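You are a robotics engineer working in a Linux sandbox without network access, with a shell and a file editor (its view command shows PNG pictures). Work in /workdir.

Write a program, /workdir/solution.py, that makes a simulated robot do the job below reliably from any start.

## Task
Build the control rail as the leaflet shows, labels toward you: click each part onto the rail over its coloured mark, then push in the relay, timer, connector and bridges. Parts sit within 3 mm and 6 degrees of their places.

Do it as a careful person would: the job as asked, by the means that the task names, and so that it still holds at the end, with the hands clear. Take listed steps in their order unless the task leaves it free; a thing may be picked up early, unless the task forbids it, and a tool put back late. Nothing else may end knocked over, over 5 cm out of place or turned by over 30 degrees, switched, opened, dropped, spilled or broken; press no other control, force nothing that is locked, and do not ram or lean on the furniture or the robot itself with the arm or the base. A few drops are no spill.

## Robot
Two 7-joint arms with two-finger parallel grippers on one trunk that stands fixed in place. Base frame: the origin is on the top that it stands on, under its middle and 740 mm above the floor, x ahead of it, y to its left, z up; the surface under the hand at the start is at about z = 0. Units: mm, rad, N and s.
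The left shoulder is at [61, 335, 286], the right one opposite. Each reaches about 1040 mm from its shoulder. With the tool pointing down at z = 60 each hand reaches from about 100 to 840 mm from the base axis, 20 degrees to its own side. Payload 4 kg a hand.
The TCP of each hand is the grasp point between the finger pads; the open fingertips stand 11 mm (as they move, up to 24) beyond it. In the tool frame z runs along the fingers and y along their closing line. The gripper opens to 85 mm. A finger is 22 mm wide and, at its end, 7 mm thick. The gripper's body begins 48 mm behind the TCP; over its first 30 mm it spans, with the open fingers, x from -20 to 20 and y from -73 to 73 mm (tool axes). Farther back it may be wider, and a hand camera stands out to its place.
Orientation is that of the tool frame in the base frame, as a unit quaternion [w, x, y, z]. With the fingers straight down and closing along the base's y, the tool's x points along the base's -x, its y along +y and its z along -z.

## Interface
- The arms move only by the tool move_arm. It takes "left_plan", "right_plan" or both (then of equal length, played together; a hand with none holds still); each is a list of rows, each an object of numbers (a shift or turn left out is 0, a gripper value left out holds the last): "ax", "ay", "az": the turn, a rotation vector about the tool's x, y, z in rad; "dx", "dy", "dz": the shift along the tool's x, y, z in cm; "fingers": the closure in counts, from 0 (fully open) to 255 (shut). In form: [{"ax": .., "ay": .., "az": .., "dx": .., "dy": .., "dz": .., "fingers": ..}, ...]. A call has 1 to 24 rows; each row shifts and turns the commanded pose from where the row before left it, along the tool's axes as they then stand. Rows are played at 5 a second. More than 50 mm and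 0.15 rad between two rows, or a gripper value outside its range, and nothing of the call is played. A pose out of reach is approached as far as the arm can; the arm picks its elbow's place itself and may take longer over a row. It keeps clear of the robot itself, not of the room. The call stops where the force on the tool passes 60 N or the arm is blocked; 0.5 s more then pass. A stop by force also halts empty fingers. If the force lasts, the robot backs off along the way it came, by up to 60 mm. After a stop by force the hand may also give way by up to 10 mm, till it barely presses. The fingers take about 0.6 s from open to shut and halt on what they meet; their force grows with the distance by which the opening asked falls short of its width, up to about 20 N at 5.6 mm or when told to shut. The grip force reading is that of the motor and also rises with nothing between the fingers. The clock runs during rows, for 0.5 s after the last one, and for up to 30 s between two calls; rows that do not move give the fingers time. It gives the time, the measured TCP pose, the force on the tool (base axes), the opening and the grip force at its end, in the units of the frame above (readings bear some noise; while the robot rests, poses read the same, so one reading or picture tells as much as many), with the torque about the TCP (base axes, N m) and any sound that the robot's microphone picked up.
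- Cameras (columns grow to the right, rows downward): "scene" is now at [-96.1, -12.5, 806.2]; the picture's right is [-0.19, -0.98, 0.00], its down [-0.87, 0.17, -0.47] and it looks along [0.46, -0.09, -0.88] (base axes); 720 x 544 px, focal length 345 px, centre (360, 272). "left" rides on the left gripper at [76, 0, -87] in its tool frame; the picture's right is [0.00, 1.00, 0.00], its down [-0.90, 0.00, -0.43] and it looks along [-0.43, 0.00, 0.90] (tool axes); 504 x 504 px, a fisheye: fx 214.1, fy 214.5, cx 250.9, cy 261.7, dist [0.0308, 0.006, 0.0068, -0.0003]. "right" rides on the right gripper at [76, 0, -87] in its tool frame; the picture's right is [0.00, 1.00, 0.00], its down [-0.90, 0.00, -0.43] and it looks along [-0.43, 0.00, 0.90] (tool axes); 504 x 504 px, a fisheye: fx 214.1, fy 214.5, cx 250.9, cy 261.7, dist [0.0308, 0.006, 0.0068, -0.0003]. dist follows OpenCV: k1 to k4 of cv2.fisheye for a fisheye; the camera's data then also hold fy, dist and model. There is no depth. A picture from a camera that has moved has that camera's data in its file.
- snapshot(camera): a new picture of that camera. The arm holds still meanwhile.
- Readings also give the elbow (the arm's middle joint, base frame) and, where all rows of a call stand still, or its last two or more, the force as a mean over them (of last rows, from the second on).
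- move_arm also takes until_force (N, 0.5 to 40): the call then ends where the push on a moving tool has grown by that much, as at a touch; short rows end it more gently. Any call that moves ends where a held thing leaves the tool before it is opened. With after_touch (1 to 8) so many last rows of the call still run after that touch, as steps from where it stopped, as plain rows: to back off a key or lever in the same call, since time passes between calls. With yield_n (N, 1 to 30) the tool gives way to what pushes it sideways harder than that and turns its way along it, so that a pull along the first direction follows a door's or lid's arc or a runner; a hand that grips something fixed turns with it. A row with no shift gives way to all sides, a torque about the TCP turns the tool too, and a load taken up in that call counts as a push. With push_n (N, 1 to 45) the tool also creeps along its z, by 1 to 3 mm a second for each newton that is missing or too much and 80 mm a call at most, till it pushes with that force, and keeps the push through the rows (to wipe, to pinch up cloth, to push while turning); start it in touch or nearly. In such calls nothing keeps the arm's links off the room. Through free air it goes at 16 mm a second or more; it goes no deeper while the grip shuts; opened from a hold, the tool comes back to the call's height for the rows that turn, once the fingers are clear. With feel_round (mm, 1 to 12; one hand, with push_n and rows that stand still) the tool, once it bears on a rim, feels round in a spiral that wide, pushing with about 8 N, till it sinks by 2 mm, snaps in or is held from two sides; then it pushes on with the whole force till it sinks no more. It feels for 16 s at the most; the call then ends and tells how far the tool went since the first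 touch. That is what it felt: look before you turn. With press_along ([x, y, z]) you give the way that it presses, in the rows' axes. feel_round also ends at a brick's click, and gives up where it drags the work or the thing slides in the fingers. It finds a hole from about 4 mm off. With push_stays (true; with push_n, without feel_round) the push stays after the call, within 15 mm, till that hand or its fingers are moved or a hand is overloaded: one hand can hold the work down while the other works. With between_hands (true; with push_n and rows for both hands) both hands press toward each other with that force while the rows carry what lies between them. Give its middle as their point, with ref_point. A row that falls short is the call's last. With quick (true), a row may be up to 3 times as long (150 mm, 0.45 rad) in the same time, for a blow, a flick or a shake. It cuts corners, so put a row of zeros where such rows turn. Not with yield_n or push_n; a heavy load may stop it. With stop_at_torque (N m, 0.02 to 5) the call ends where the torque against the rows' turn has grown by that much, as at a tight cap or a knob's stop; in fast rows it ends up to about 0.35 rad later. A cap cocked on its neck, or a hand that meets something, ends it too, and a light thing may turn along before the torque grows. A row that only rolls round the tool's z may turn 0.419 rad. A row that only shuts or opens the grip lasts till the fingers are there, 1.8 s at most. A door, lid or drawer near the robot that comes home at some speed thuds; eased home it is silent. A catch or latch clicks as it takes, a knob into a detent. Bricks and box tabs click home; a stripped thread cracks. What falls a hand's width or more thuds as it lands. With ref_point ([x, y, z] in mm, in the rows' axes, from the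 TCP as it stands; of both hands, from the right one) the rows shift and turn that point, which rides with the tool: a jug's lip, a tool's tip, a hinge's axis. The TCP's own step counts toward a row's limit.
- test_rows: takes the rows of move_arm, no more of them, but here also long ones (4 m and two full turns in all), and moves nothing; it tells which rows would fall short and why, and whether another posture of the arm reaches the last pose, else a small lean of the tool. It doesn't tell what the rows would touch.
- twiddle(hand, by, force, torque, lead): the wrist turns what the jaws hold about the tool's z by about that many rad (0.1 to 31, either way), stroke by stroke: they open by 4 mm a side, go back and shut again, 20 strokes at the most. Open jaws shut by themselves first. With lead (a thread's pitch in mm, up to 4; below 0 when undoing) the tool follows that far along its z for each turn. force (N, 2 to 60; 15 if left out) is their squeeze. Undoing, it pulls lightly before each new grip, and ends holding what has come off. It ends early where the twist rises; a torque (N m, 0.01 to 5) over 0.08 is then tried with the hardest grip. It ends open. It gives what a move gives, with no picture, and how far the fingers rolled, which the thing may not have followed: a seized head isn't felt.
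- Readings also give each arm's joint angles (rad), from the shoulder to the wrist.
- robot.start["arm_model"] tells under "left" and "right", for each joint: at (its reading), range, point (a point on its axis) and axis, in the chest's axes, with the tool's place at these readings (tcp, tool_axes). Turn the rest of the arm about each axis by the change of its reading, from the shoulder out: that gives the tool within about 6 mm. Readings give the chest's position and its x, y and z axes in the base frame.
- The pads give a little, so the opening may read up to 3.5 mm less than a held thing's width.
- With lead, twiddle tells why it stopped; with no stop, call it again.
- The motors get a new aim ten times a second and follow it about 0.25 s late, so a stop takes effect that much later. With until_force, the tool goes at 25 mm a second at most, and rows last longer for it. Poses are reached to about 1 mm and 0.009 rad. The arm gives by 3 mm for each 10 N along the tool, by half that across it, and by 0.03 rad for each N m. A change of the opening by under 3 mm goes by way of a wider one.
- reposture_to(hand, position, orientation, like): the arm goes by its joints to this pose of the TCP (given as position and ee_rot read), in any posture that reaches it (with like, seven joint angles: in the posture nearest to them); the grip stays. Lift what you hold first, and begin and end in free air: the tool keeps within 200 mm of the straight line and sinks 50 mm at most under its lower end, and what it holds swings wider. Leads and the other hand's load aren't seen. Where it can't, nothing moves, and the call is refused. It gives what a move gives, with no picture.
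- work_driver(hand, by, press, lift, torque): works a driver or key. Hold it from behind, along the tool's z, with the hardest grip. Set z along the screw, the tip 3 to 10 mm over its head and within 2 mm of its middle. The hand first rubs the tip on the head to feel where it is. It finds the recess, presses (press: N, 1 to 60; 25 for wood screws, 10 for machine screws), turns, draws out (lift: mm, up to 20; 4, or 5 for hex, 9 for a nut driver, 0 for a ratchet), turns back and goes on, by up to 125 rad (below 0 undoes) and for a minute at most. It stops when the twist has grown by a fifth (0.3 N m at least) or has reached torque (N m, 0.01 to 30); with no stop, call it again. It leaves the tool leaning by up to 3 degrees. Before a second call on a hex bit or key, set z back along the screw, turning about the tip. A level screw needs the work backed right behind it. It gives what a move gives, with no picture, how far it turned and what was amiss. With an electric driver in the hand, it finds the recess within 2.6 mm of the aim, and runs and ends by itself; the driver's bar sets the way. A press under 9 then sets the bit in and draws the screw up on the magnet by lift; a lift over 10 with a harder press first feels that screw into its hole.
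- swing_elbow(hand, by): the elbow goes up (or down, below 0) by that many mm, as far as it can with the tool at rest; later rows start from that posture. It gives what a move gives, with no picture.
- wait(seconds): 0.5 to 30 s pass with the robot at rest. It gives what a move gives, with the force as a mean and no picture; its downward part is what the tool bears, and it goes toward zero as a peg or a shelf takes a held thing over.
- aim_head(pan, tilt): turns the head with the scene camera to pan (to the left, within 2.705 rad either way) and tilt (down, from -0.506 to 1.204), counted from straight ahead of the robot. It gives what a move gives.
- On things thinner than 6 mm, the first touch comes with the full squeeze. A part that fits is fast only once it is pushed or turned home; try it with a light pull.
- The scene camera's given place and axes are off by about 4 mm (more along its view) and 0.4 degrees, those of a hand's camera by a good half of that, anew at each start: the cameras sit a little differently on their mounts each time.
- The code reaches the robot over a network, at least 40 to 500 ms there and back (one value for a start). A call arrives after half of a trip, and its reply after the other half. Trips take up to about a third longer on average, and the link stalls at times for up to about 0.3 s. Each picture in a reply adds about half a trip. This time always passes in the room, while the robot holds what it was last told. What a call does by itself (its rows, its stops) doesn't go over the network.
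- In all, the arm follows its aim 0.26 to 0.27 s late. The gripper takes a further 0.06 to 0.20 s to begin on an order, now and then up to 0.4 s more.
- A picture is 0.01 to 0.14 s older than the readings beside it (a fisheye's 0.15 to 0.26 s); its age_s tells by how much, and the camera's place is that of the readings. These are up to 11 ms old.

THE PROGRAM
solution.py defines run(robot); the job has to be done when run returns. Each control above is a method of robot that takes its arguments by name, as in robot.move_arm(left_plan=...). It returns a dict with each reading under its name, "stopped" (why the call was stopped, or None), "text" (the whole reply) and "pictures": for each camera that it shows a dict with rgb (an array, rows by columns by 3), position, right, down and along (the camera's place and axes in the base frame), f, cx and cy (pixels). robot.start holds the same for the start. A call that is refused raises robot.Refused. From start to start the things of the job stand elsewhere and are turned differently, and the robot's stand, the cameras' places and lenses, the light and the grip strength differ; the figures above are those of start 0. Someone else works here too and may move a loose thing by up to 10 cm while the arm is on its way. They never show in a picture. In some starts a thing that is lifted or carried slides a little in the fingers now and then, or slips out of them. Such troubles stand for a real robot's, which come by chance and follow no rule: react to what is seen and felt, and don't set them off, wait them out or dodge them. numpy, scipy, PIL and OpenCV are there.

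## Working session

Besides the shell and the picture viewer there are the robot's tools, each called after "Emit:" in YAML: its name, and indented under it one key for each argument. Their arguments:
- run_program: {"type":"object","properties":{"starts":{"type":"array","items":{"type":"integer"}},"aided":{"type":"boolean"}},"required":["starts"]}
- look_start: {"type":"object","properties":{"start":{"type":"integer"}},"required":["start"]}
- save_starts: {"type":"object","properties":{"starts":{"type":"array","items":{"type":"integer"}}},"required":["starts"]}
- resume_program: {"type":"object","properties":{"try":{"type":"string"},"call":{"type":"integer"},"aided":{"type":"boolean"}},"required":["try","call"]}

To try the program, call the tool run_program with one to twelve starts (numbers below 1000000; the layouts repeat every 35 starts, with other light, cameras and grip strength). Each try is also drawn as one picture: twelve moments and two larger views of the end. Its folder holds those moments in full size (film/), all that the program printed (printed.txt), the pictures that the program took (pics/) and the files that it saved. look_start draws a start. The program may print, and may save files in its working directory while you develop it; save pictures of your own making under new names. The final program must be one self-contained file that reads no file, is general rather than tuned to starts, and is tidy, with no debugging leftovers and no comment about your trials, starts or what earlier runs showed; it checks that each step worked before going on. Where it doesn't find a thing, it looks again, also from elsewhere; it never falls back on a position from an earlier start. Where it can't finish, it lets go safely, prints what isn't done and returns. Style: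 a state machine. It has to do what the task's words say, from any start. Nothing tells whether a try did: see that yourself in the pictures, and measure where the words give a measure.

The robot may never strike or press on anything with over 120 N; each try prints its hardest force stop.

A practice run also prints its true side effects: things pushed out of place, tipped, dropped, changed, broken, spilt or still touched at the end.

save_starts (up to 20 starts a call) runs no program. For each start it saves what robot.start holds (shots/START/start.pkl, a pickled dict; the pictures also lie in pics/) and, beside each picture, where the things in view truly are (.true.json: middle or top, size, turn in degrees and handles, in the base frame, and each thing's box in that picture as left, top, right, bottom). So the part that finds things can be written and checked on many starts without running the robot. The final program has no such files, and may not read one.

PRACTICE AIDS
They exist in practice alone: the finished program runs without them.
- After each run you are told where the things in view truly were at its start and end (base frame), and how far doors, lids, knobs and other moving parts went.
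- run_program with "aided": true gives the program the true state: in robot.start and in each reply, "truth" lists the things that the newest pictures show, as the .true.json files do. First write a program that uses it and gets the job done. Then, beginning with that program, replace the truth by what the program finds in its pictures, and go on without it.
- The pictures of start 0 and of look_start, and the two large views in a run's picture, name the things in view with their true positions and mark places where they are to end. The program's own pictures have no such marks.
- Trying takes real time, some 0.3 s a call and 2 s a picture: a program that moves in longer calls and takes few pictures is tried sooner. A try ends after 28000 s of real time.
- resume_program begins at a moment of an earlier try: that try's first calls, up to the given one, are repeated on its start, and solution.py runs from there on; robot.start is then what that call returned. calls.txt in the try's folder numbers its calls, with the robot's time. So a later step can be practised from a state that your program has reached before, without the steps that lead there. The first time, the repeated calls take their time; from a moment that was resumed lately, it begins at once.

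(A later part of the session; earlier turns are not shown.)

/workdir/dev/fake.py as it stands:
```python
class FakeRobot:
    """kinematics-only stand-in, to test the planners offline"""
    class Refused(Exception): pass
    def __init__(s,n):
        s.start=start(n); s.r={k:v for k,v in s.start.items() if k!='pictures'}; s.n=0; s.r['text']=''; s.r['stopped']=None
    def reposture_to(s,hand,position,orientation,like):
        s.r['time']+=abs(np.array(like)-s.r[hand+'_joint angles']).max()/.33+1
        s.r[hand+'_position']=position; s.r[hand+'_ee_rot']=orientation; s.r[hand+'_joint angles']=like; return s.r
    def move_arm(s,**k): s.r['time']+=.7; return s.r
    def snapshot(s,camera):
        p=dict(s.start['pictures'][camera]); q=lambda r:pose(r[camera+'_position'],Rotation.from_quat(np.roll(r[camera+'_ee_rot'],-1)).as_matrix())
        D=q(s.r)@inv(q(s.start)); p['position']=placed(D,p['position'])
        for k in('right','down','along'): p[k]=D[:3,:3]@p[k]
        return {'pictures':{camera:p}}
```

```bash
cd /workdir && cat src/k_job.py
```

```text
# ---------------------------------------------------------------------------- the state machine

HAND_ROOM = Shape([box(44, 96, -SEAT, 60)], step=0)    # what has to be free round a part's place
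SNUG = .5    # a socket, which its latch does not centre, is aimed so much toward its neighbour
RAIL_TRIES = [(0, 0), (-1.2, 0), (1.2, 0), (0, 1.5), (0, -1.5)]    # aims along and across the rail
PLUG_TRIES = [(0, 0), (1.5, 0), (-1.5, 0), (0, 1.4), (0, -1.4), (3, 0), (-3, 0)]


def slip(a, b):
    """How far two poses of a held part differ across the hand camera's line of sight."""
    faces = a.shape.middle + np.r_[np.eye(3), -np.eye(3)] * a.shape.size / 2
    return abs((placed(a.pose, faces) - placed(b.pose, faces)) @ unit(np.cross((0, 1, 0), a.middle - CAMERA))).max()


class Job:
    """Each state is a method that returns the next one. A Setback leads to the state recover."""

    def __init__(self, robot):
        self.rig = Rig(robot)
        self.bench = self.lookout = self.planner = None
        self.rough_trays, self.views = [], []
        self.pick = self.arm = None     # the plan in progress and the arm at work
        self.lost_at = None             # where the bench is not as it was known
        self.found = []                 # the parts that the last search turned up
        self.reseats = 0
        self.plans = self.setbacks = self.searches = 0    # within the present step

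    def run(self):
        state = self.find_room
        while state:
            try:
                state = state()
            except Setback as setback:
                print(f'Setback: {setback}.')
                state = self.recover

    @property
    def step(self):
        return min(set(range(len(KIT) + 1)) - {part.step for part in self.bench.fitted})

    @property
    def goal(self):
        """The pose that the present step's part is to have."""
        board, fitted, step = self.bench.board.pose, self.bench.fitted, self.step
        if step >= len(ON_RAIL):
            _, hosts, seat = PLUGS[step - len(ON_RAIL)]
            return board @ pose(np.mean([local(board, fitted[i].pose[:3, 3]) for i in hosts], 0) + seat)
        return board @ pose((MARKS[step], 0, SEAT))

    @property
    def unlatched(self):
        """Whether fewer latches hold, going by the sounds, than parts with a latch are fitted."""
        return self.rig.snaps - self.rig.pops < sum(part.kind not in BRIDGES for part in self.bench.fitted)

    def check_load(self, arm):
        if abs(arm.gap - arm.width) > 3:
            raise Setback(f'the {arm.load.kind.name} has slipped from the grip')

    def check_grip(self, arm, view):
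        """Makes sure that a held part sits in the hand as it should, and has not slid since it was first seen there."""
        self.check_load(arm)
        seen, first = self.lookout.find_load(arm, view), arm.seen
        leeway = (2.1 if first else 3.2) * (1 + self.setbacks / 5)
        if slip(seen, first or arm.load) > leeway or first and seen.support * leeway < first.support:
            raise Setback(f'the {seen.kind.name} has slid in the hand')
        arm.seen = first or seen

    def check_board(self, view, held=()):
        if not self.bench.follow_board([view], held):
            self.lost_at = self.bench.board.middle
            raise Setback('the board is not where it was')

    # ----- getting to know the bench

    def find_room(self):
        for aim in (None, (0, 1.1), (.35, 1.), (-.35, 1.2)):
            if aim:
                self.rig.call('aim_head', pan=aim[0], tilt=aim[1])
            view = View((self.rig.robot.snapshot(camera='scene') if aim else self.rig.robot.start)['pictures']['scene'])
            board = find_board(view)
            if board is not None:
                board, _ = fit(BOARD, board, [view])
                table = find_table(view, board)
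                self.bench = Bench(table, Thing(BOARD, board), [], find_leaflet(view, board, table))
                self.rough_trays, self.rig.room = find_trays(view, board), self.bench.tall
                self.lookout, self.planner = Lookout(self.rig, self.bench), Planner(self.rig, self.bench)
                return self.calibrate
        print('The board was not found.')
        return self.let_go

    def calibrate(self):
        for arm in self.rig.arms:
            views = next(filter(None, (self.lookout.calibrate(arm, twist) for twist in (0, 20, -20, 40))), None)
            if not views:
                print(f'The {arm.name} camera could not be matched with the board.')
                return self.let_go
            self.views += views
        return self.survey

    def survey(self):
        bench = self.bench
        views, self.views = self.views + self.lookout.scan(bench.board.middle, 600, 195.), []
        bench.trays = fit_trays(self.rough_trays, views)
        bench.find_parts([bench.balance(view) for view in views],
                         [(bench.spots, VIVID, False), (bench.spots, KINDS, False), (bench.pockets, KINDS, False),
                          (bench.faint_spots, KINDS, False)])
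        return self.plan

    def search(self):
        """Looks for the step's part: where it was lost, where something like it was seen, then everywhere."""
        bench, kind = self.bench, KIT[self.step]
        leads = [lead for lead in bench.leads if lead.kind is kind]
        if self.lost_at is not None:
            views, self.lost_at = self.lookout.scan(self.lost_at, 170, 170., 3), None
        elif leads:
            lead = max(leads, key=lambda part: part.score)
            bench.leads.remove(lead)
            views = self.lookout.scan(lead.middle, 45, 125., 3)
        elif self.searches < 3:
            self.searches += 1
            bench.refuted = bench.refuted if self.searches < 3 else []
            views = self.lookout.scan(bench.board.middle, 750, 215. - 25 * self.searches, shift=27. * self.searches)
        else:
            print(f'The {kind.name} was not found.')
            return self.let_go
        bench.review(views)
        known = list(bench.loose)
        bench.find_parts(views, [(bench.spots, KINDS, False), (bench.spots, [kind], True),
                                 (bench.pockets, [kind], False), (bench.faint_spots, [kind], False),
                                 (bench.tops, [kind], False), (bench.tops, [kind], True)])
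        self.found = [part for part in bench.loose if part not in known]
        return self.plan

    # ----- fetching a part

    def plan(self):
        """Chooses the next pick: of a part on the step's place, of the step's part, or of one that hems it in."""
        if self.unlatched and self.reseats < 4:
            return self.reseat
        self.plans += 1
        if self.step == len(KIT) or self.plans > 30:
            return self.let_go
        kind, goal, loose = KIT[self.step], self.goal, self.bench.loose
        parts = [part for part in loose if part.kind is kind]
        if not parts or kind in self.bench.missing() and not self.searches:
            return self.search
        in_the_way = [part for part in loose if Thing(HAND_ROOM, goal).distance(part.corners).min() < 0]
        crowd = [other for other in loose if any(0 < length(other.middle - part.middle) < 90 for part in parts)]
        urgent = [part for part in parts if part in in_the_way] or [part for part in parts if part in self.found]
        strays = [part for part in in_the_way if part not in parts]
        choices = [(strays, True), (urgent, False), (parts, False), (crowd, True)]
        picks = (self.planner.pick(some, goal, aside) for some, aside in choices)
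        self.pick = next(filter(None, picks), None)
        if not self.pick:
            self.lost_at = parts[self.setbacks % len(parts)].middle
            raise Setback(f'there is no way to pick up the {kind.name}')
        self.arm = self.pick.arm
        return self.approach

    def approach(self):
        """Goes over the part and makes sure that it is still there."""
        arm, part, reach = self.arm, self.pick.part, self.pick.reach
        self.planner.failed.append((arm, reach.tool))
        if arm.gap < 80:
            self.rig.grip(arm, 85)
        self.rig.travel(arm, reach.hover, reach.joints)
        self.rig.rest(arm)
        before = part.corners
        if not self.bench.confirm(part, [self.lookout.look(arm)]) and self.bench.refute(part) != 3:
            self.bench.loose.remove(part)
            self.lost_at = part.middle
            raise Setback(f'the {part.kind.name} is not where it was')
        if length(part.corners - before).max() > 5:
            self.planner.failed.pop()
            return self.plan
        return self.grasp

    def grasp(self):
        rig, arm, part, grip = self.rig, self.arm, self.pick.part, self.pick.grip
        T = part.pose @ grip.tool
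        way = way_out(T)
        tips = placed(T, [(x, 0, tip_reach(grip.opening)) for x in (-11, 11)])
        clear = pose(way * ((part.corners @ way).max() - (tips @ way).min() + 7)) @ T
        self.lost_at = part.middle
        rig.glide(arm, clear, gap=grip.opening, until_force=8)
        rig.settle(arm, clear, 1.5)
        rig.creep(arm, pose(way * 3) @ T, 16, step=3, until_force=6)
        rig.glide(arm, T)
        rig.settle(arm, T, .9)
        rig.grip(arm, 0)
        least = max(grip.width - 7, 2) if self.pick.purpose == 'set_down' else grip.width - 4
        if not least < arm.gap < grip.span + 3:
            if self.bench.refute(part) > 1:
                self.bench.loose.remove(part)
            raise Setback(f'the fingers closed to {arm.gap:.0f} mm on the {part.kind.name}')
        self.bench.loose.remove(part)
        arm.load, arm.width, arm.seen = squeezed(Part(part.kind, inv(arm.tool) @ part.pose)), arm.gap, None
        self.lost_at = None
        if self.pick.purpose != 'set_down':
            self.check_grip(arm, self.lookout.look(arm))
        rig.withdraw(arm)
        self.check_load(arm)
        self.planner.failed.pop()
        return getattr(self, self.pick.purpose)

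    def set_down(self):
        """Stands the held part on a free spot, from where it can be picked up better."""
        rig, arm = self.rig, self.arm
        reach = self.planner.setting_down(arm, arm.load, arm.width, self.goal)
        if not reach:
            raise Setback(f'there is no way to set the {arm.load.kind.name} down')
        self.planner.failed.append((arm, reach.tool))
        rig.travel(arm, reach.hover, reach.joints)
        self.check_load(arm)
        if not rig.shift(arm, *offset(arm.tool, raised(reach.tool, 13)), until_force=5)['stopped']:
            rig.shift(arm, -24 * UP, step=1.2, until_force=2.5)
        self.check_load(arm)
        if (arm.tool - reach.tool)[2, 3] > 20:
            self.lost_at = reach.tool[:3, 3]
            raise Setback(f'something is in the way of the {arm.load.kind.name}')
        self.planner.failed.pop()
        self.planner.used.append(reach.tool[:3, 3])
        self.bench.loose.append(settled(arm.held))
        rig.grip(arm, arm.width + 12)
        arm.load = None
        rig.withdraw(arm)
        return self.plan if self.lost_at is None else self.search

    def hand_over(self):
        """Passes a bridge to the other hand, which takes it by its flat faces."""
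        rig, giver, taker = self.rig, self.arm, self.rig.other(self.arm)
        meeting = self.planner.meeting(giver, giver.load, giver.width)
        if not meeting:
            raise Setback('there is no place to hand the bridge over')
        offer, take = meeting
        self.planner.failed.append((giver, offer.tool))
        rig.travel(giver, offer.tool, offer.joints)
        rig.grip(taker, 26)
        rig.travel(taker, take.hover, take.joints, beside=True)
        self.check_grip(giver, self.lookout.look(giver))
        T = giver.tool @ inv(offer.tool) @ take.tool
        rig.glide(taker, T @ pose((0, 0, -18)), until_force=6)
        rig.creep(taker, T @ pose((0, 0, -2)), 9, step=3, until_force=4)
        rig.glide(taker, T)
        rig.settle(taker, T, .8)
        rig.grip(taker, 0)
        if not 6 < taker.gap < 11:
            raise Setback('the other hand missed the bridge')
        load = squeezed(Part(giver.load.kind, inv(taker.tool) @ giver.held.pose))
        rig.grip(giver, giver.width + 16)
        giver.load, taker.load, taker.width, taker.seen, self.arm = None, load, taker.gap, None, taker
        rig.glide(giver, giver.tool @ pose((0, 0, -25)), step=8)
        rig.glide(giver, giver.tool @ pose((0, 0, -70)))
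        self.check_grip(taker, self.lookout.look(taker))
        taker.load = Part(load.kind, pose((taker.seen.middle - load.middle) * (1, 0, 1)) @ load.pose)
        self.planner.failed.pop()
        return self.carry

    # ----- fitting a part

    def sight(self):
        """Looks at the held part and the board. Gives the tool pose that seats the part."""
        arm = self.arm
        view = self.lookout.look(arm)
        self.check_grip(arm, view)
        self.check_board(view, [arm.held])
        return min((self.goal @ twin @ inv(arm.load.pose) for twin in arm.load.kind.twins),
                   key=lambda T: angle_of(inv(arm.tool) @ T))

    def carry(self):
        """Takes the held part over its place."""
        arm = self.arm
        reach = self.planner.mounting(arm, arm.load, arm.width, self.goal)
        if not reach:
            raise Setback(f'the {arm.load.kind.name} cannot be fitted with this grip')
        self.planner.failed.append((arm, reach.tool))
        self.rig.travel(arm, reach.hover, reach.joints)
        self.rig.rest(arm)
        self.check_load(arm)
        self.planner.failed.pop()
        T = self.sight()
        if length((T - reach.tool)[:3, 3]) > 4 or angle_of(inv(T) @ reach.tool) > 4:
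            raise Setback('the board has moved')
        self.rig.creep(arm, self.lead_in(4, 18) @ T, 26, until_force=6)
        self.rig.rest(arm)
        return self.insert

    def lead_in(self, gap, height):
        """The shift from a part's place to above it; on the rail, with a gap to its neighbour."""
        return pose(self.bench.board.pose[:3, 0] * gap * (self.step < len(ON_RAIL)) + UP * height)

    def insert(self):
        """Presses the part home; where it sticks, tries again a little to the side."""
        arm, T = self.arm, self.sight()
        for x, y in RAIL_TRIES if self.step < len(ON_RAIL) else PLUG_TRIES:
            snug = SNUG * (arm.load.kind in SOCKETS)
            aim = pose(self.bench.board.pose[:3, :2] @ (x - snug, y)) @ T
            self.rig.glide(arm, self.lead_in(1.2 + snug, 14) @ aim)
            if self.press(aim):
                return self.release
            self.rig.shift(arm, UP * (14 - (arm.tool - T)[2, 3]), step=5, rest=1)
            self.check_grip(arm, self.lookout.look(arm))
        raise Setback(f'the {arm.load.kind.name} does not go in')

    def press(self, T):
        """Lowers the tool onto T in small steps, giving way to what pushes it aside. Tells whether the part is home."""
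        rig, arm = self.rig, self.arm
        rig.shift(arm, np.zeros(3), rest=3)
        free, snaps, force = arm.read('force'), rig.snaps, np.zeros(3)
        for _ in range(30):
            move, turn = offset(arm.tool, T)
            error, drag, touching = length(move[:2]), length(force[:2]), force[2] > 2 or rig.snaps > snaps
            if drag > 3:
                aside = force * (1 - 1.5 / drag) / STIFFNESS
            else:
                aside = move * min(.7, .9 / error) if error > .6 and drag < 1.8 and not touching else np.zeros(3)
            rig.shift(arm, (*aside[:2], -2), turn * (0 if touching else .6), rest=2)
            self.check_load(arm)
            force, height = arm.read('force') - free, (arm.tool - T)[2, 3]
            if height < -6 or force[2] > (13 if height > 7 else 7 if rig.snaps > snaps and height < 1.5 else 20):
                break
        rig.shift(arm, force / STIFFNESS * (.6, .6, .9))
        return rig.snaps > snaps or arm.load.kind in BRIDGES and height < 4

    def release(self):
        arm, part = self.arm, Part(self.arm.load.kind, self.goal)
        self.rig.grip(arm, arm.width + 6)
        part.step, arm.load = self.step, None
        self.bench.fitted.append(part)
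        self.rig.withdraw(arm)
        self.rig.grip(arm, 85)
        return self.verify

    def verify(self):
        """Measures where a socket sits, and makes sure that the bridges, which do not click, are in their holes."""
        bench, part = self.bench, self.bench.fitted[-1]
        view = self.lookout.look(self.arm)
        self.check_board(view)
        T, support = fit(part.shape, part.pose, [view], bench.fitted[:-1], reach=(3, 2))
        shift = local(part.pose, T[:3, 3])
        seen = support > .3 and length(shift) < 3.5
        if seen and part.kind in SOCKETS:
            part.pose = part.pose @ pose(shift * (.7, 0, 0))
        for bridge in [other for other in bench.fitted if other.kind in BRIDGES]:
            if colour_match(bridge.kind, bridge.pose, [view]) < -.1 or bridge is part and not seen:
                bench.fitted.remove(bridge)
                self.lost_at = bridge.middle
                raise Setback(f'the {bridge.kind.name} is not in its holes')
        self.plans = self.setbacks = self.searches = 0
        self.planner.failed, self.planner.used, bench.refuted = [], [], []
        return self.plan

    def reseat(self):
        """Presses on the fitted parts, the last one first, until every latch that let go has taken again."""
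        rig, along = self.rig, self.bench.board.pose[:3, 0]
        self.reseats += 1
        for part in self.bench.fitted[::-1]:
            arm, reach = self.unlatched and self.planner.pressing(part) or (None, None)
            if arm:
                rig.grip(arm, 0)
                rig.travel(arm, reach.hover, reach.joints)
                rig.creep(arm, raised(reach.tool, 8), 26, until_force=6)
                rig.shift(arm, -20 * UP, step=1.2, until_force=15)
                for way in (1, -2, 1) * (self.reseats > 1):
                    rig.shift(arm, along * way)
                rig.withdraw(arm)
                rig.grip(arm, 85)
        return self.plan

    # ----- setbacks and the end

    def recover(self):
        """Frees the hands. A part that is still held is set down, to be gripped anew."""
        rig = self.rig
        self.setbacks += 1
        if self.bench is None or self.setbacks > 14:
            return self.let_go
        for arm in rig.arms:
            if arm.load:
                rig.grip(arm, 0)
                arm.width = arm.gap
                if arm.gap < 1.5:
                    self.lost_at, arm.load = arm.tool[:3, 3], None
            if not arm.load and arm.read('grip_force') > 5:
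                rig.grip(arm, arm.gap + 12)
        for arm in rig.arms:
            if not arm.load and length((arm.tool - rig.other(arm).tool)[:3, 3]) < 90:
                rig.shift(arm, -70 * arm.tool[:3, 2], step=12)
            rig.withdraw(arm)
        self.arm = next((arm for arm in rig.arms if arm.load), None)
        return self.set_down if self.arm else self.plan if self.lost_at is None else self.search

    def let_go(self):
        """Lowers what is still held onto whatever is below it, and lifts the hands clear."""
        for arm in self.rig.arms:
            with contextlib.suppress(Setback):
                if arm.load:
                    self.rig.shift(arm, -UP * (arm.held.corners[:, 2].min() + 10), step=3, until_force=3)
                if arm.load or arm.read('grip_force') > 5:
                    self.rig.grip(arm, arm.gap + 12)
                    arm.load = None
                self.rig.withdraw(arm)
                if arm.tool[2, 3] < 150:
                    self.rig.shift(arm, 50 * UP)
        return self.report

    def report(self):
        fitted = self.bench.fitted if self.bench else []
        left = Counter(kind.name for kind in KIT) - Counter(part.kind.name for part in fitted)
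        faults = ['not fitted: ' + ', '.join(left.elements())] * bool(left)
        faults += [f'the {part.kind.name} is off its mark' for part, mark in zip(fitted, MARKS)
                   if abs(local(self.bench.board.pose, part.pose[:3, 3])[0] - mark) > 3]
        faults += ['a latch has let go'] * bool(fitted and self.unlatched)
        print('Not done: ' + '; '.join(faults) + '.' if faults else 'The control rail is built.')


def run(robot):
    Job(robot).run()
```

```bash
cd /workdir && ls runs/022_start44/pics | tail -5; cat dev/dv.py | head -90
```

```text
982_left.png
989_left.json
989_left.png
998_right.json
998_right.png
import sys,glob,pickle,json,os,time
import numpy as np
np.set_printoptions(precision=2,suppress=True,linewidth=170)
sys.path.insert(0,'/workdir/dev')
import vt
from vt import sheet,gain
for f in sorted(glob.glob('/workdir/src/[a-y]_*.py')): exec(compile(open(f).read(),f,'exec'),globals())
def oldview(p,mount=np.eye(4)):
    c=vt.pk(p if p[0]=='/' else '/workdir/runs/'+p); v=View(c,mount,pose(c['tcp'],c['R']),c['gap']); v.c=c; return v
def crop(v,P,w,n=420,g=1.5):
    k=n/w; o=v.project(np.array(P,float))-w/2; M=np.float32([[k,0,-o[0]*k],[0,k,-o[1]*k]])
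    im=cv2.warpAffine(v.rgb,M,(n,n),flags=cv2.INTER_CUBIC); fr=cv2.warpAffine(v.free*255,M,(n,n))>127
    im=(255*np.clip(im/255.*g,0,1)**.8).astype(np.uint8); im[~fr,2]=np.minimum(im[~fr,2].astype(int)+50,255)
    return im,(lambda uv:(uv-o)*k)
def over(v,things,P=None,w=None,n=420,g=1.5,blockers=(),text=None,flip=True):
    if not isinstance(things,list): things=[things]
    if P is None: P=things[0].middle
    if w is None: w=2.5*things[0].shape.radius*v.focal[0]/length(P-v.eye)
    im,f=crop(v,P,w,n,g)
    for k,t in enumerate(things):
        i,px,nn=v.edges_of(t.shape,t.pose,list(blockers)+[o for o in things if o is not t])
        for p in f(px): cv2.circle(im,tuple(int(x*16) for x in p),14,[(255,0,255),(0,255,255),(0,255,0)][k%3],-1,cv2.LINE_AA,4)
    if flip and v.lens is not None: im=np.ascontiguousarray(im[::-1,::-1])
    if text: cv2.putText(im,text,(3,14),0,.45,(255,255,0),1,cv2.LINE_AA)
    return im
def truths(s):
    T={}
    for c in ['scene','left','right']:
        for t in json.load(open(f'/workdir/shots/{s%35}/pics/000_{c}.true.json'))['things']: T[(t['name'],tuple(t['centre']))]=t
    return list(T.values())
def start(s): return pickle.load(open('/workdir/shots/%d/start.pkl'%s,'rb'))
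def mkview(c,mount=None):
    g=c['given']; p=dict(rgb=c['rgb'],position=g[:3,3],right=g[:3,0],down=g[:3,1],along=g[:3,2],f=c['focal'][0],fy=c['focal'][1],cx=c['centre'][0],cy=c['centre'][1],dist=c['lens'],model='fisheye')
    cols=[chain_of_balls((60,y,0),(60,y,285.7),51.,18.) for y in (330,-330)]
    v=View(p,inv(g)@c['pose'] if mount is None else mount,c['tool'],c['gap'],MAST+cols+[Balls(c['other'],c['other_r'])]); v.name=c['arm']; v.truth=c.get('truth'); v.c=c; return v
def dataset(s):
    d='/workdir/data/%s/'%s; V=[mkview(pickle.load(open(f,'rb'))) for f in sorted(glob.glob(d+'v*.pkl'))]
    room=pickle.load(open(d+'room.pkl','rb')); T={}
    for v in V:
        for t in v.truth or []: T.setdefault((t['name'],tuple(np.round(np.array(t['centre'])/3))),t)
    return V,room,list(T.values())
LAY=sorted(int(x) for x in os.listdir('/workdir/data'))
def rect(v,T,w,h,res,z=0):
    P=placed(T,grid(np.arange(-w/2,w/2,res)+res/2,np.arange(-h/2,h/2,res)+res/2,z)); px=v.project(P).astype(np.float32)
    return np.ascontiguousarray(cv2.remap(v.rgb,px[...,0],px[...,1],cv2.INTER_CUBIC).transpose(1,0,2)[::-1])
def nearest(V,P,n=3):
    P=np.array(P,float); c=[v for v in V if v.shows(P+np.array([[0,0,0],[15,15,0],[-15,15,0],[15,-15,0],[-15,-15,0.]])).all()]
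    return sorted(c,key=lambda v:length(v.eye-P)+length((v.eye-P)[:2]))[:n]
NAMES={'power supply':SUPPLY,'circuit breaker':BREAKER,'black relay socket':BLACK_SOCKET,'teal timer socket':TEAL_SOCKET,'grey rail terminal':GREY,'blue rail terminal':BLUE,'green rail terminal':GREEN,'end stop':END_STOP,'orange relay':RELAY,'yellow timer':TIMER,'green connector':CONNECTOR,'red bridge':RED_BRIDGE,'blue bridge':BLUE_BRIDGE}
def true_part(t):
    k=NAMES.get(t['name'])
    if k is None: return None
    R=rot('z',t['yaw'])
    if t['tilt']>5: R=R@(rot('x',90) if k in BRIDGES else rot('y',90))
    return Part(k,pose(t['centre'],R)@pose((0,0,-t['size'][2]/2)))
def bench_of(s):
    V,room,T=dataset(s)
    if 'trays3' not in room:
        t0=time.time(); tr=fit_trays(room['trays'],V); room['trays3']=[(TRAYS.index(t.shape),t.pose) for t in tr]; pickle.dump(room,open('/workdir/data/%d/room.pkl'%s,'wb'))
        print(s,[(TRAYS.index(t.shape),(t.pose-room['board_right'])[:2,3].round(1),round(heading(t.pose[:3,1]),1)) for t in tr],'%.1f'%(time.time()-t0))
    b=Bench(room['table'],Thing(BOARD,room['board_right']),[Thing(TRAYS[k],t) for k,t in room['trays3']],room['leaflet'])
    for v in V: b.balance(v)
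    return b,V,T
def match(p,T):
    c=[(length(np.array(t['centre'])-p.middle),t) for t in T if NAMES.get(t['name']) is p.kind]
    if not c: return 'new'
    d,t=min(c,key=lambda x:x[0]); q=true_part(t)
    a=min(angle_of(inv(q.pose)@p.pose@w) for w in p.kind.twins)
    return 'FALSE' if d>12 else 'ok' if d<2.5 and a<5 else 'off %.1f %.0f'%(d,a)
BY={k.name:k for k in KINDS}
def mkpart(x):
    p=Part(BY[x['kind']],x['pose']); p.score,p.support,p.step=x['score'],x['support'],x.get('step'); return p
def mkbench(d):
    b=Bench(d['table'],Thing(BOARD,d['board']),[Thing(TRAYS[k],T) for k,T in d['trays']],d['leaflet'])
    b.loose,b.fitted,b.leads=[[mkpart(x) for x in d[k]] for k in('loose','fitted','leads')]; return b
def rdir(r): return r if '/' in str(r) else sorted(glob.glob('/workdir/runs/%s*'%r))[-1]
def rview(r,n):
    c=pickle.load(open(rdir(r)+'/v%03d.pkl'%n,'rb')); c['rgb']=cv2.imdecode(c['jpg'],1); v=mkview(c); v.bench=b=mkbench(c['job']); b.balance(v); v.state=c['state']
    x=c['job']['arms'][c['arm']]['load']; v.load=x and mkpart(x); v.held=x and Part(v.load.kind,v.tool@v.load.pose); return v
def rstate(r,n):
    d=pickle.load(open(rdir(r)+'/s%04d.pkl'%n,'rb')); b=mkbench(d); exec(open('/workdir/dev/fake.py').read(),globals()); rb=FakeRobot(0); rig=Rig(rb); rig.room=b.tall; rig.reading=rb.r
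    for a in rig.arms:
        x=d['arms'][a.name]; a.load=x['load'] and mkpart(x['load']); a.width=x['width']; rb.r[a.name+'_joint angles']=x['joints']; rb.r[a.name+'_position']=x['tool'][:3,3]; rb.r[a.name+'_finger_gap']=x['gap']; rb.r[a.name+'_ee_rot']=np.roll(Rotation.from_matrix(x['tool'][:3,:3]).as_quat(),1)
    rig.snaps=99; j=Job(rb); j.rig=rig; j.bench=b; j.planner=Planner(rig,b); j.lookout=Lookout(rig,b); j.arm=[a for a in rig.arms if a.name==d['arm']][0] if d['arm'] else None; return j
_sheet=sheet
def sheet(ims,cols,path='/workdir/v/a.png'): _sheet(ims,cols,path)
def view_at(r,call):
    r='/workdir/runs/'+r; best=None; n=0
    for l in open(r+'/log.txt'):
        w=l.split()
```

```bash
cd /workdir && cat src/h_motion.py
```

```text
# -------------------------------------------------------------------------------------- motion

UPPER_ARM, FOREARM, HAND = 420.8, 314.4, 309.5
CRUISE = 99.    # the height at which the lowest point of a hand or its load travels
STIFFNESS = np.array([6.7, 6.7, 2.3])    # of an upright tool, in N for each mm
FOLDS = [(.45, 1.55), (.05, 1.95), (-.2, 1.8), (-.45, 1.9)]    # of shoulder and elbow, to pass things by
WRIST_TO_TOOL = np.diag([-1., -1., 1.])


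class Setback(Exception):
    """A step did not go as planned."""


class Refusal(Setback):
    """The robot would not carry out a call."""


def chain_of_balls(a, b, radius, step=25.):
    return Balls(np.linspace(a, b, 1 + math.ceil(np.linalg.norm(np.subtract(b, a)) / step)), radius)


MAST = [Thing(Shape([box((-130, 80), 58, 40, 112)], step=0)),
        Balls([(0, 0, z) for z in (0, 15, 30)], 53.), chain_of_balls((-15, 0, 110), (-150, 0, 760), 32.),
        Balls([(-115, 0, 810)], 95.)]
BEHIND_MAST = Thing(Shape([box((-900, -100), 30, 0, 1200)], step=0))    # no arm is to reach round the mast


def gap_to(centres, radii, obstacles, enough):
    """Least distance between a set of spheres and the obstacles, capped at enough."""
    middle = (centres.min(0) + centres.max(0)) / 2
    extent = (length(centres - middle) + radii).max()
    least = enough
    for obstacle in obstacles:
        if obstacle.distance(middle[None])[0] - extent < least:
            least = min(least, float((obstacle.distance(centres) - radii).min()))
    return least


def zyz(M):
    return np.stack([np.arctan2(M[:, 1, 2], M[:, 0, 2]), np.arccos(np.clip(M[:, 2, 2], -1, 1)),
                     np.arctan2(M[:, 2, 1], -M[:, 2, 0])], 1)


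class Arm:
    """One arm's readings, kinematics and body."""

    def __init__(self, rig, name):
        self.rig, self.name = rig, name
        left = name == 'left'
        self.shoulder = np.array([60., 330. if left else -330., 285.7])
        self.signs = np.array([-1, 1, 1, 1, 1, 1, 1] if left else [1, 1, -1, 1, -1, 1, -1])
        self.limits = np.array(rig.robot.start['arm_model'][name]['range'])
        self.column = chain_of_balls(self.shoulder * (1, 1, 0), self.shoulder, 51., 18.)
        self.mount = np.eye(4)    # how the camera sits off its given place
        self.load = None          # the held part, with its pose in the tool frame
        self.seen = None          # the same part as the hand's camera first showed it
        self.width = 0.           # its width between the pads

    def read(self, key):
        return np.array(self.rig.reading[f'{self.name}_{key}'], float)

    @property
    def tool(self):
        return pose(self.read('position'), Rotation.from_quat(np.roll(self.read('ee_rot'), -1)).as_matrix())

    @property
    def joints(self):
        return self.read('joint angles')

    @property
    def gap(self):
        return float(np.clip(self.read('finger_gap'), 0, 85))

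    @property
    def held(self):
        """The held part in the base frame."""
        return Part(self.load.kind, self.tool @ self.load.pose)

    def links(self, joints):
        """Elbows, wrists and tool poses for rows of joint angles."""
        a = np.degrees(np.atleast_2d(joints) * self.signs).T
        upper = rot('z', a[0]) @ rot('y', a[1]) @ rot('z', a[2])
        fore = upper @ rot('y', a[3])
        T = np.tile(np.eye(4), (len(upper), 1, 1))
        T[:, :3, :3] = fore @ rot('z', a[4]) @ rot('y', a[5]) @ rot('z', a[6]) @ WRIST_TO_TOOL
        elbow = self.shoulder + UPPER_ARM * upper[:, :, 2]
        wrist = elbow + FOREARM * fore[:, :, 2]
        T[:, :3, 3] = wrist + HAND * T[:, :3, 2]
        return elbow, wrist, T

    def postures(self, T):
        """All joint angles that put the tool at T, and how awkward each of them is."""
        wrist = T[:3, 3] - HAND * T[:3, 2]
        span = float(length(wrist - self.shoulder))
        if not 240 < span < 722:
            return np.zeros((0, 7)), np.zeros(0)
        axis = (wrist - self.shoulder) / span
        along = (UPPER_ARM ** 2 - FOREARM ** 2 + span ** 2) / (2 * span)
        top = unit(UP - axis * axis[2])
        swing = np.radians(np.arange(-72., 73, 4) + 1e-3)[:, None]
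        elbow = self.shoulder + along * axis + math.sqrt(UPPER_ARM ** 2 - along ** 2) * (
            top * np.cos(swing) + np.cross(axis, top) * np.sin(swing))
        upper, fore = unit(elbow - self.shoulder), unit(wrist - elbow)
        hinge = unit(np.cross(upper, fore))
        first = zyz(np.stack([np.cross(hinge, upper), hinge, upper], 2))
        last = zyz(np.stack([np.cross(hinge, fore), hinge, fore], 1) @ T[:3, :3] @ WRIST_TO_TOOL)
        bend = np.arccos((upper * fore).sum(1))[:, None]
        both = [[angles, angles * (1, -1, 1) + (np.pi, 0, np.pi)] for angles in (first, last)]
        q = np.concatenate([np.hstack([a, bend, b]) for a, b in itertools.product(*both)]) * self.signs
        q = (q + np.pi) % (2 * np.pi) - np.pi
        room = np.minimum(q - self.limits[:, 0], self.limits[:, 1] - q).min(1)
        cost = (np.tile(abs(swing[:, 0]), 4) + .5 * abs(q[:, 2]) + .25 * q[:, 4] ** 2 + 5 * np.maximum(0, .35 - room)
                + 3 * np.maximum(0, .35 - abs(q[:, 5])) + .8 * (q[:, 5] < 0) + np.maximum(0, abs(q[:, 0]) - 1.8))
        keep = room > .07
        return q[keep], cost[keep]

    def follow(self, joints, T):
        """The posture that reaches a near pose T from the given one, or None."""
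        q, _ = self.postures(T)
        change = abs(q - joints).max(1, initial=0)
        return q[change.argmin()] if len(q) and change.min() < .9 else None

    def limb(self, joints):
        """Spheres round the links down to the gripper, for rows of joint angles."""
        elbow, wrist, T = self.links(joints)
        chains = [np.linspace(self.shoulder + 0 * elbow, elbow, 10)[1:], np.linspace(elbow, wrist, 9)[1:],
                  np.linspace(wrist, T[:, :3, 3] - 150 * T[:, :3, 2], 6)[1:]]
        return np.concatenate(chains).transpose(1, 0, 2), np.repeat([56., 52., 47.], [9, 8, 5]), T

    def body(self, joints=None):
        """The whole arm above its column, roughly, as an obstacle."""
        centres, radii, T = self.limb(self.joints if joints is None else joints)
        hand = placed(T[0], [(0, 35, -55), (0, -35, -55), (0, 0, -5), (0, 0, -105), (68, 0, -110), (55, 0, -155)])
        return Balls(np.concatenate([centres[0], hand]), np.r_[radii, 44, 44, 54, 48, 32, 48])

    def hand(self):
        return hand_balls(self.gap, self.load)

    def stops(self, goal, effort, random):
        """The present posture, the goal, and postures by which a route between them may lead."""
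        start, hand = self.joints, self.hand()
        line, lift = np.linspace(start, goal, 5), np.array([0, -1, 0, -1 / 3, 0, 1, 0])
        stops = [q + share * lift for q in line for share in (.06, .15, .3)]
        stops += [np.array([q[0], q2, 0, q4, 0, np.pi - q2 - q4, q[6]]) for q in line for q2, q4 in FOLDS]
        stops += list(start + random.random((effort, 1)) * (goal - start) + random.normal(.2 * lift, .35, (effort, 7)))
        for q, T in list(zip(stops, self.links(stops)[2]))[2::2] if self.load else ():
            stops += [self.follow(q, raised(T, CRUISE + 25 - hand.bottom(T)))]
        stops = np.clip([q for q in stops if q is not None], self.limits[:, 0] + .1, self.limits[:, 1] - .1)
        return np.array([start, goal, *stops])

    def peril(self, stops):
        """For the way between each two postures, how badly a load would fall: from high up or beside the trunk."""
        ways = np.linspace(stops[:, None], stops, 4)
        x, _, z = self.links(ways.reshape(-1, 7))[2][:, :3, 3].T
        return (np.maximum(z - 160, 0) / 40 + np.maximum(140 - x, 0) / 50).reshape(ways.shape[:3]).mean(0)

    def clearance(self, joints, hand, obstacles, floor=None, enough=40.):
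        """Least distance from the obstacles, and from the level floor, over rows of joint angles."""
        limbs, radii, tools = self.limb(joints)
        hands = hand.centres @ tools[:, :3, :3].transpose(0, 2, 1) + tools[:, None, :3, 3]
        least = enough if floor is None else min(enough, float((hands[..., 2] - hand.radii).min() - floor))
        least = gap_to(limbs.reshape(-1, 3), np.tile(radii, len(limbs)), obstacles, least)
        least = gap_to(limbs[:, -7:].reshape(-1, 3), np.tile(radii[-7:], len(limbs)), [self.column], least)
        for i in range(0, len(hands), 4):
            some = hands[i:i + 4]
            least = gap_to(some.reshape(-1, 3), np.tile(hand.radii, len(some)), [self.column] + obstacles, least)
        return least


def way_out(T):
    """The most upward direction in the plane of the pads."""
    return unit(UP - T[:3, 1] * T[2, 1])


def sweep(a, b):
    return np.linspace(a, b, 2 + int(abs(b - a).max() / .07))


class Rig:
    """The robot's two arms, moved clear of each other and of the room."""

    def __init__(self, robot):
        self.robot, self.reading = robot, robot.start
        self.arms = [Arm(self, 'left'), Arm(self, 'right')]
        self.room = []                # walls and other tall things
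        self.snaps = self.pops = 0    # how often a latch was heard to take, and to let go

    def other(self, arm):
        return self.arms[arm is self.arms[0]]

    def fixtures(self, arm):
        return self.room + MAST + [BEHIND_MAST, self.other(arm).column]

    def call(self, control, **arguments):
        try:
            self.reading = getattr(self.robot, control)(**arguments)
        except self.robot.Refused as refusal:
            raise Refusal(f'{control} was refused: {refusal}')
        heard = ' '.join(line for line in self.reading['text'].splitlines() if line.startswith('heard'))
        self.snaps += heard.count('snap') + heard.count('click')
        self.pops += heard.count('pop')
        return self.reading

    def look(self, arm):
        picture = self.robot.snapshot(camera=arm.name)['pictures'][arm.name]
        bodies = MAST + [a.column for a in self.arms] + [self.other(arm).body()]
        return View(picture, arm.mount, arm.tool, arm.gap, bodies)

    def best_posture(self, arm, T, hand, margin=10.):
        """A good posture for the pose T that is clear of the fixtures, and its cost; or None."""
        q, cost = arm.postures(T)
        fixtures = self.fixtures(arm)
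        if not len(q) or gap_to(placed(T, hand.centres), hand.radii, fixtures + [arm.column], margin) < margin:
            return None
        change = abs(q - arm.joints)
        cost = cost + .12 * change.max(1) + .6 * change[:, 2:6].max(1) * bool(arm.load)
        for i in np.argsort(cost)[[0, *range(1, min(len(q), 36), 3)]]:
            centres, radii, _ = arm.limb(q[i])
            if gap_to(centres[0], radii, fixtures, margin + 8) >= margin + 8:
                return q[i], cost[i]
        return None

    def route(self, arm, goal, obstacles, shunned=(), effort=16):
        """Postures that lead to the goal by straight lines in the joints, not first to a shunned one; or None."""
        hand, floor = arm.hand(), CRUISE - 15
        need = min([15.] + [arm.clearance(q, hand, obstacles, floor) - 3 for q in (arm.joints, goal)])
        stops, passable = arm.stops(goal, effort, np.random.default_rng(len(shunned))), set()

        def clear(postures):
            return arm.clearance(postures, hand, obstacles, floor, need) >= need

        cost = (abs(stops[:, None] - stops).max(2) + .5) * (1 + arm.peril(stops) if arm.load else 1)
        for q in shunned:
            cost[0, abs(stops - q).max(1) < .2] = np.inf
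        while True:
            before, way = dijkstra(cost, indices=0, return_predecessors=True)[1], [1]
            if before[1] < 0:
                return None
            while way[0]:
                way.insert(0, before[way[0]])
            for a, b in set(zip(way, way[1:])) - passable:
                path = sweep(stops[a], stops[b])
                if not clear(stops[b]):
                    cost[:, b] = np.inf
                elif not (clear(path[::4]) and clear(path)):
                    cost[a, b] = cost[b, a] = np.inf
                else:
                    passable.add((a, b))
                    continue
                break
            else:
                return list(stops[way])

    def make_way(self, arm, postures):
        """Folds the other arm away if it stands near any of these postures."""
        other = self.other(arm)

        def distance(joints):
            return gap_to(*swept, [other.body(joints)], 200.)

        bodies = [arm.body(q) for q in postures]
        swept = np.concatenate([b.centres for b in bodies]), np.concatenate([b.radii for b in bodies])
        if distance(other.joints) > 45:
            return
        roll, turn = other.joints[6], other.joints[0]
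        parks = [np.array([q1, q2, 0, q4, 0, np.pi - q2 - q4, roll])
                 for q1 in np.arange(-2.8, 2.9, .4) for q2, q4 in ((-.2, 2.05), (.15, 1.75))]
        obstacles = self.fixtures(other)
        parks = [q for q in parks if other.clearance(q, other.hand(), obstacles) > 20]
        parks.sort(key=lambda q: 2 * abs(q[0] - turn) + abs(q[0]) + 5 * (q[0] > 1.3) - min(distance(q), 130) / 12)
        for park in parks[:8]:
            if distance(park) > 20 and self.go(other, park, obstacles + [arm.body()]):
                return

    def swing(self, arm, a, b, T=None):
        """Moves an arm from one posture to another, in pieces that are straight enough for the robot."""
        path = arm.links(sweep(a, b))[2][:, :3, 3]
        stray = length(path - np.linspace(path[0], path[-1], len(path))).max()
        sag = min(path[0, 2], path[-1, 2]) - path[:, 2].min()
        pieces = 1 + int(math.sqrt(max(stray / 130, sag / 25)))
        for i, q in enumerate(np.linspace(a, b, pieces + 1)[1:], 1):
            target = T if T is not None and i == pieces else arm.links(q)[2][0]
            reply = self.call('reposture_to', hand=arm.name, position=target[:3, 3].tolist(), like=q.tolist(),
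                              orientation=np.roll(Rotation.from_matrix(target[:3, :3]).as_quat(), 1).tolist())
            if reply['stopped']:
                raise Setback(f'the {arm.name} arm was stopped: {reply["stopped"]}')

    def go(self, arm, goal, obstacles, T=None):
        """Takes an arm to a posture, by another route where the robot refuses one. Tells whether it got there."""
        shunned = []
        while len(shunned) < 5:
            way = self.route(arm, goal, obstacles, shunned) or self.route(arm, goal, obstacles, shunned, 120)
            if not way:
                break
            try:
                for a, b in zip(way, way[1:]):
                    self.swing(arm, a, b, T if b is way[-1] else None)
                return True
            except Refusal:
                shunned.append(b)
        return False

    def travel(self, arm, T, joints=None, beside=False):
        """Takes the tool to T through free air. With beside, the other arm stays where it is."""
        if joints is None:
            found = self.best_posture(arm, T, arm.hand())
            if not found:
                raise Setback(f'the {arm.name} arm cannot reach {T[:3, 3].round()}')
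            joints = found[0]
        fixtures = self.fixtures(arm)
        if not beside:
            way = self.route(arm, joints, fixtures) or [arm.joints, joints]
            self.make_way(arm, [q for a, b in zip(way, way[1:]) for q in sweep(a, b)[::2]] + [joints])
        if not self.go(arm, joints, fixtures + [self.other(arm).body()], T):
            raise Setback(f'the {arm.name} arm finds no way to {T[:3, 3].round()}')

    def shift(self, arm, move, turn=np.zeros(3), step=30., rest=0, gap=None, **options):
        """Moves the tool in a straight line by a shift and a rotation vector (rad), both in base axes."""
        R = arm.tool[:3, :3]
        n = max(1, math.ceil(length(np.asarray(move, float)) / step), math.ceil(length(turn) / .12))
        twist = R.T @ turn / n
        rows = []
        for _ in range(n):
            rows.append(dict(zip(('dx', 'dy', 'dz', 'ax', 'ay', 'az'), np.r_[R.T @ move / n / 10, twist].tolist())))
            R = R @ Rotation.from_rotvec(twist).as_matrix()
        if gap is not None:
            rows[0]['fingers'] = closure(gap)
        rows += [{'dz': 0.}] * rest
        for i in range(0, len(rows), 24):
            reply = self.call('move_arm', **{f'{arm.name}_plan': rows[i:i + 24]}, **options)
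            if reply['stopped']:
                break
        return reply

    def glide(self, arm, T, **options):
        """Moves the tool in a straight line to T."""
        reply = self.shift(arm, *offset(arm.tool, T), **options)
        if reply['stopped'] or length((T - arm.tool)[:3, 3]) > 8:
            cause = reply['stopped'] or 'it fell short'
            raise Setback(f'the {arm.name} hand did not get to {T[:3, 3].round()}: {cause}')

    def creep(self, arm, T, stride, **options):
        """Glides to T in several calls, each of which makes up for the error of the one before."""
        back = (arm.tool - T)[:3, 3]
        for share in np.linspace(1, 0, 1 + math.ceil(length(back) / stride))[1:]:
            self.glide(arm, pose(back * share) @ T, **options)

    def settle(self, arm, T, tolerance):
        """Corrects the tool's pose in small steps."""
        for gain in (.75, .55, .45):
            move, turn = offset(arm.tool, T)
            if length(move) < tolerance and length(turn) < .015 * tolerance:
                break
            self.shift(arm, gain * move, gain * turn)

    def withdraw(self, arm):
        """Takes a hand up to where it can travel."""
        for step, most in ((7, 22), (20, 150), (20, 150)):
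            lack, way = CRUISE - arm.hand().bottom(arm.tool), way_out(arm.tool)
            if lack > 4:
                reply = self.shift(arm, way * min(lack / way[2], most), step=step, rest=most > 22)
                if reply['stopped']:
                    raise Setback(f'the {arm.name} hand was stopped on its way up: {reply["stopped"]}')

    def grip(self, arm, gap):
        return self.call('move_arm', **{f'{arm.name}_plan': [{'fingers': closure(gap)}]})

    def rest(self, arm):
        """Lets the arm come to rest, as it has to for a picture."""
        return self.shift(arm, np.zeros(3))
```

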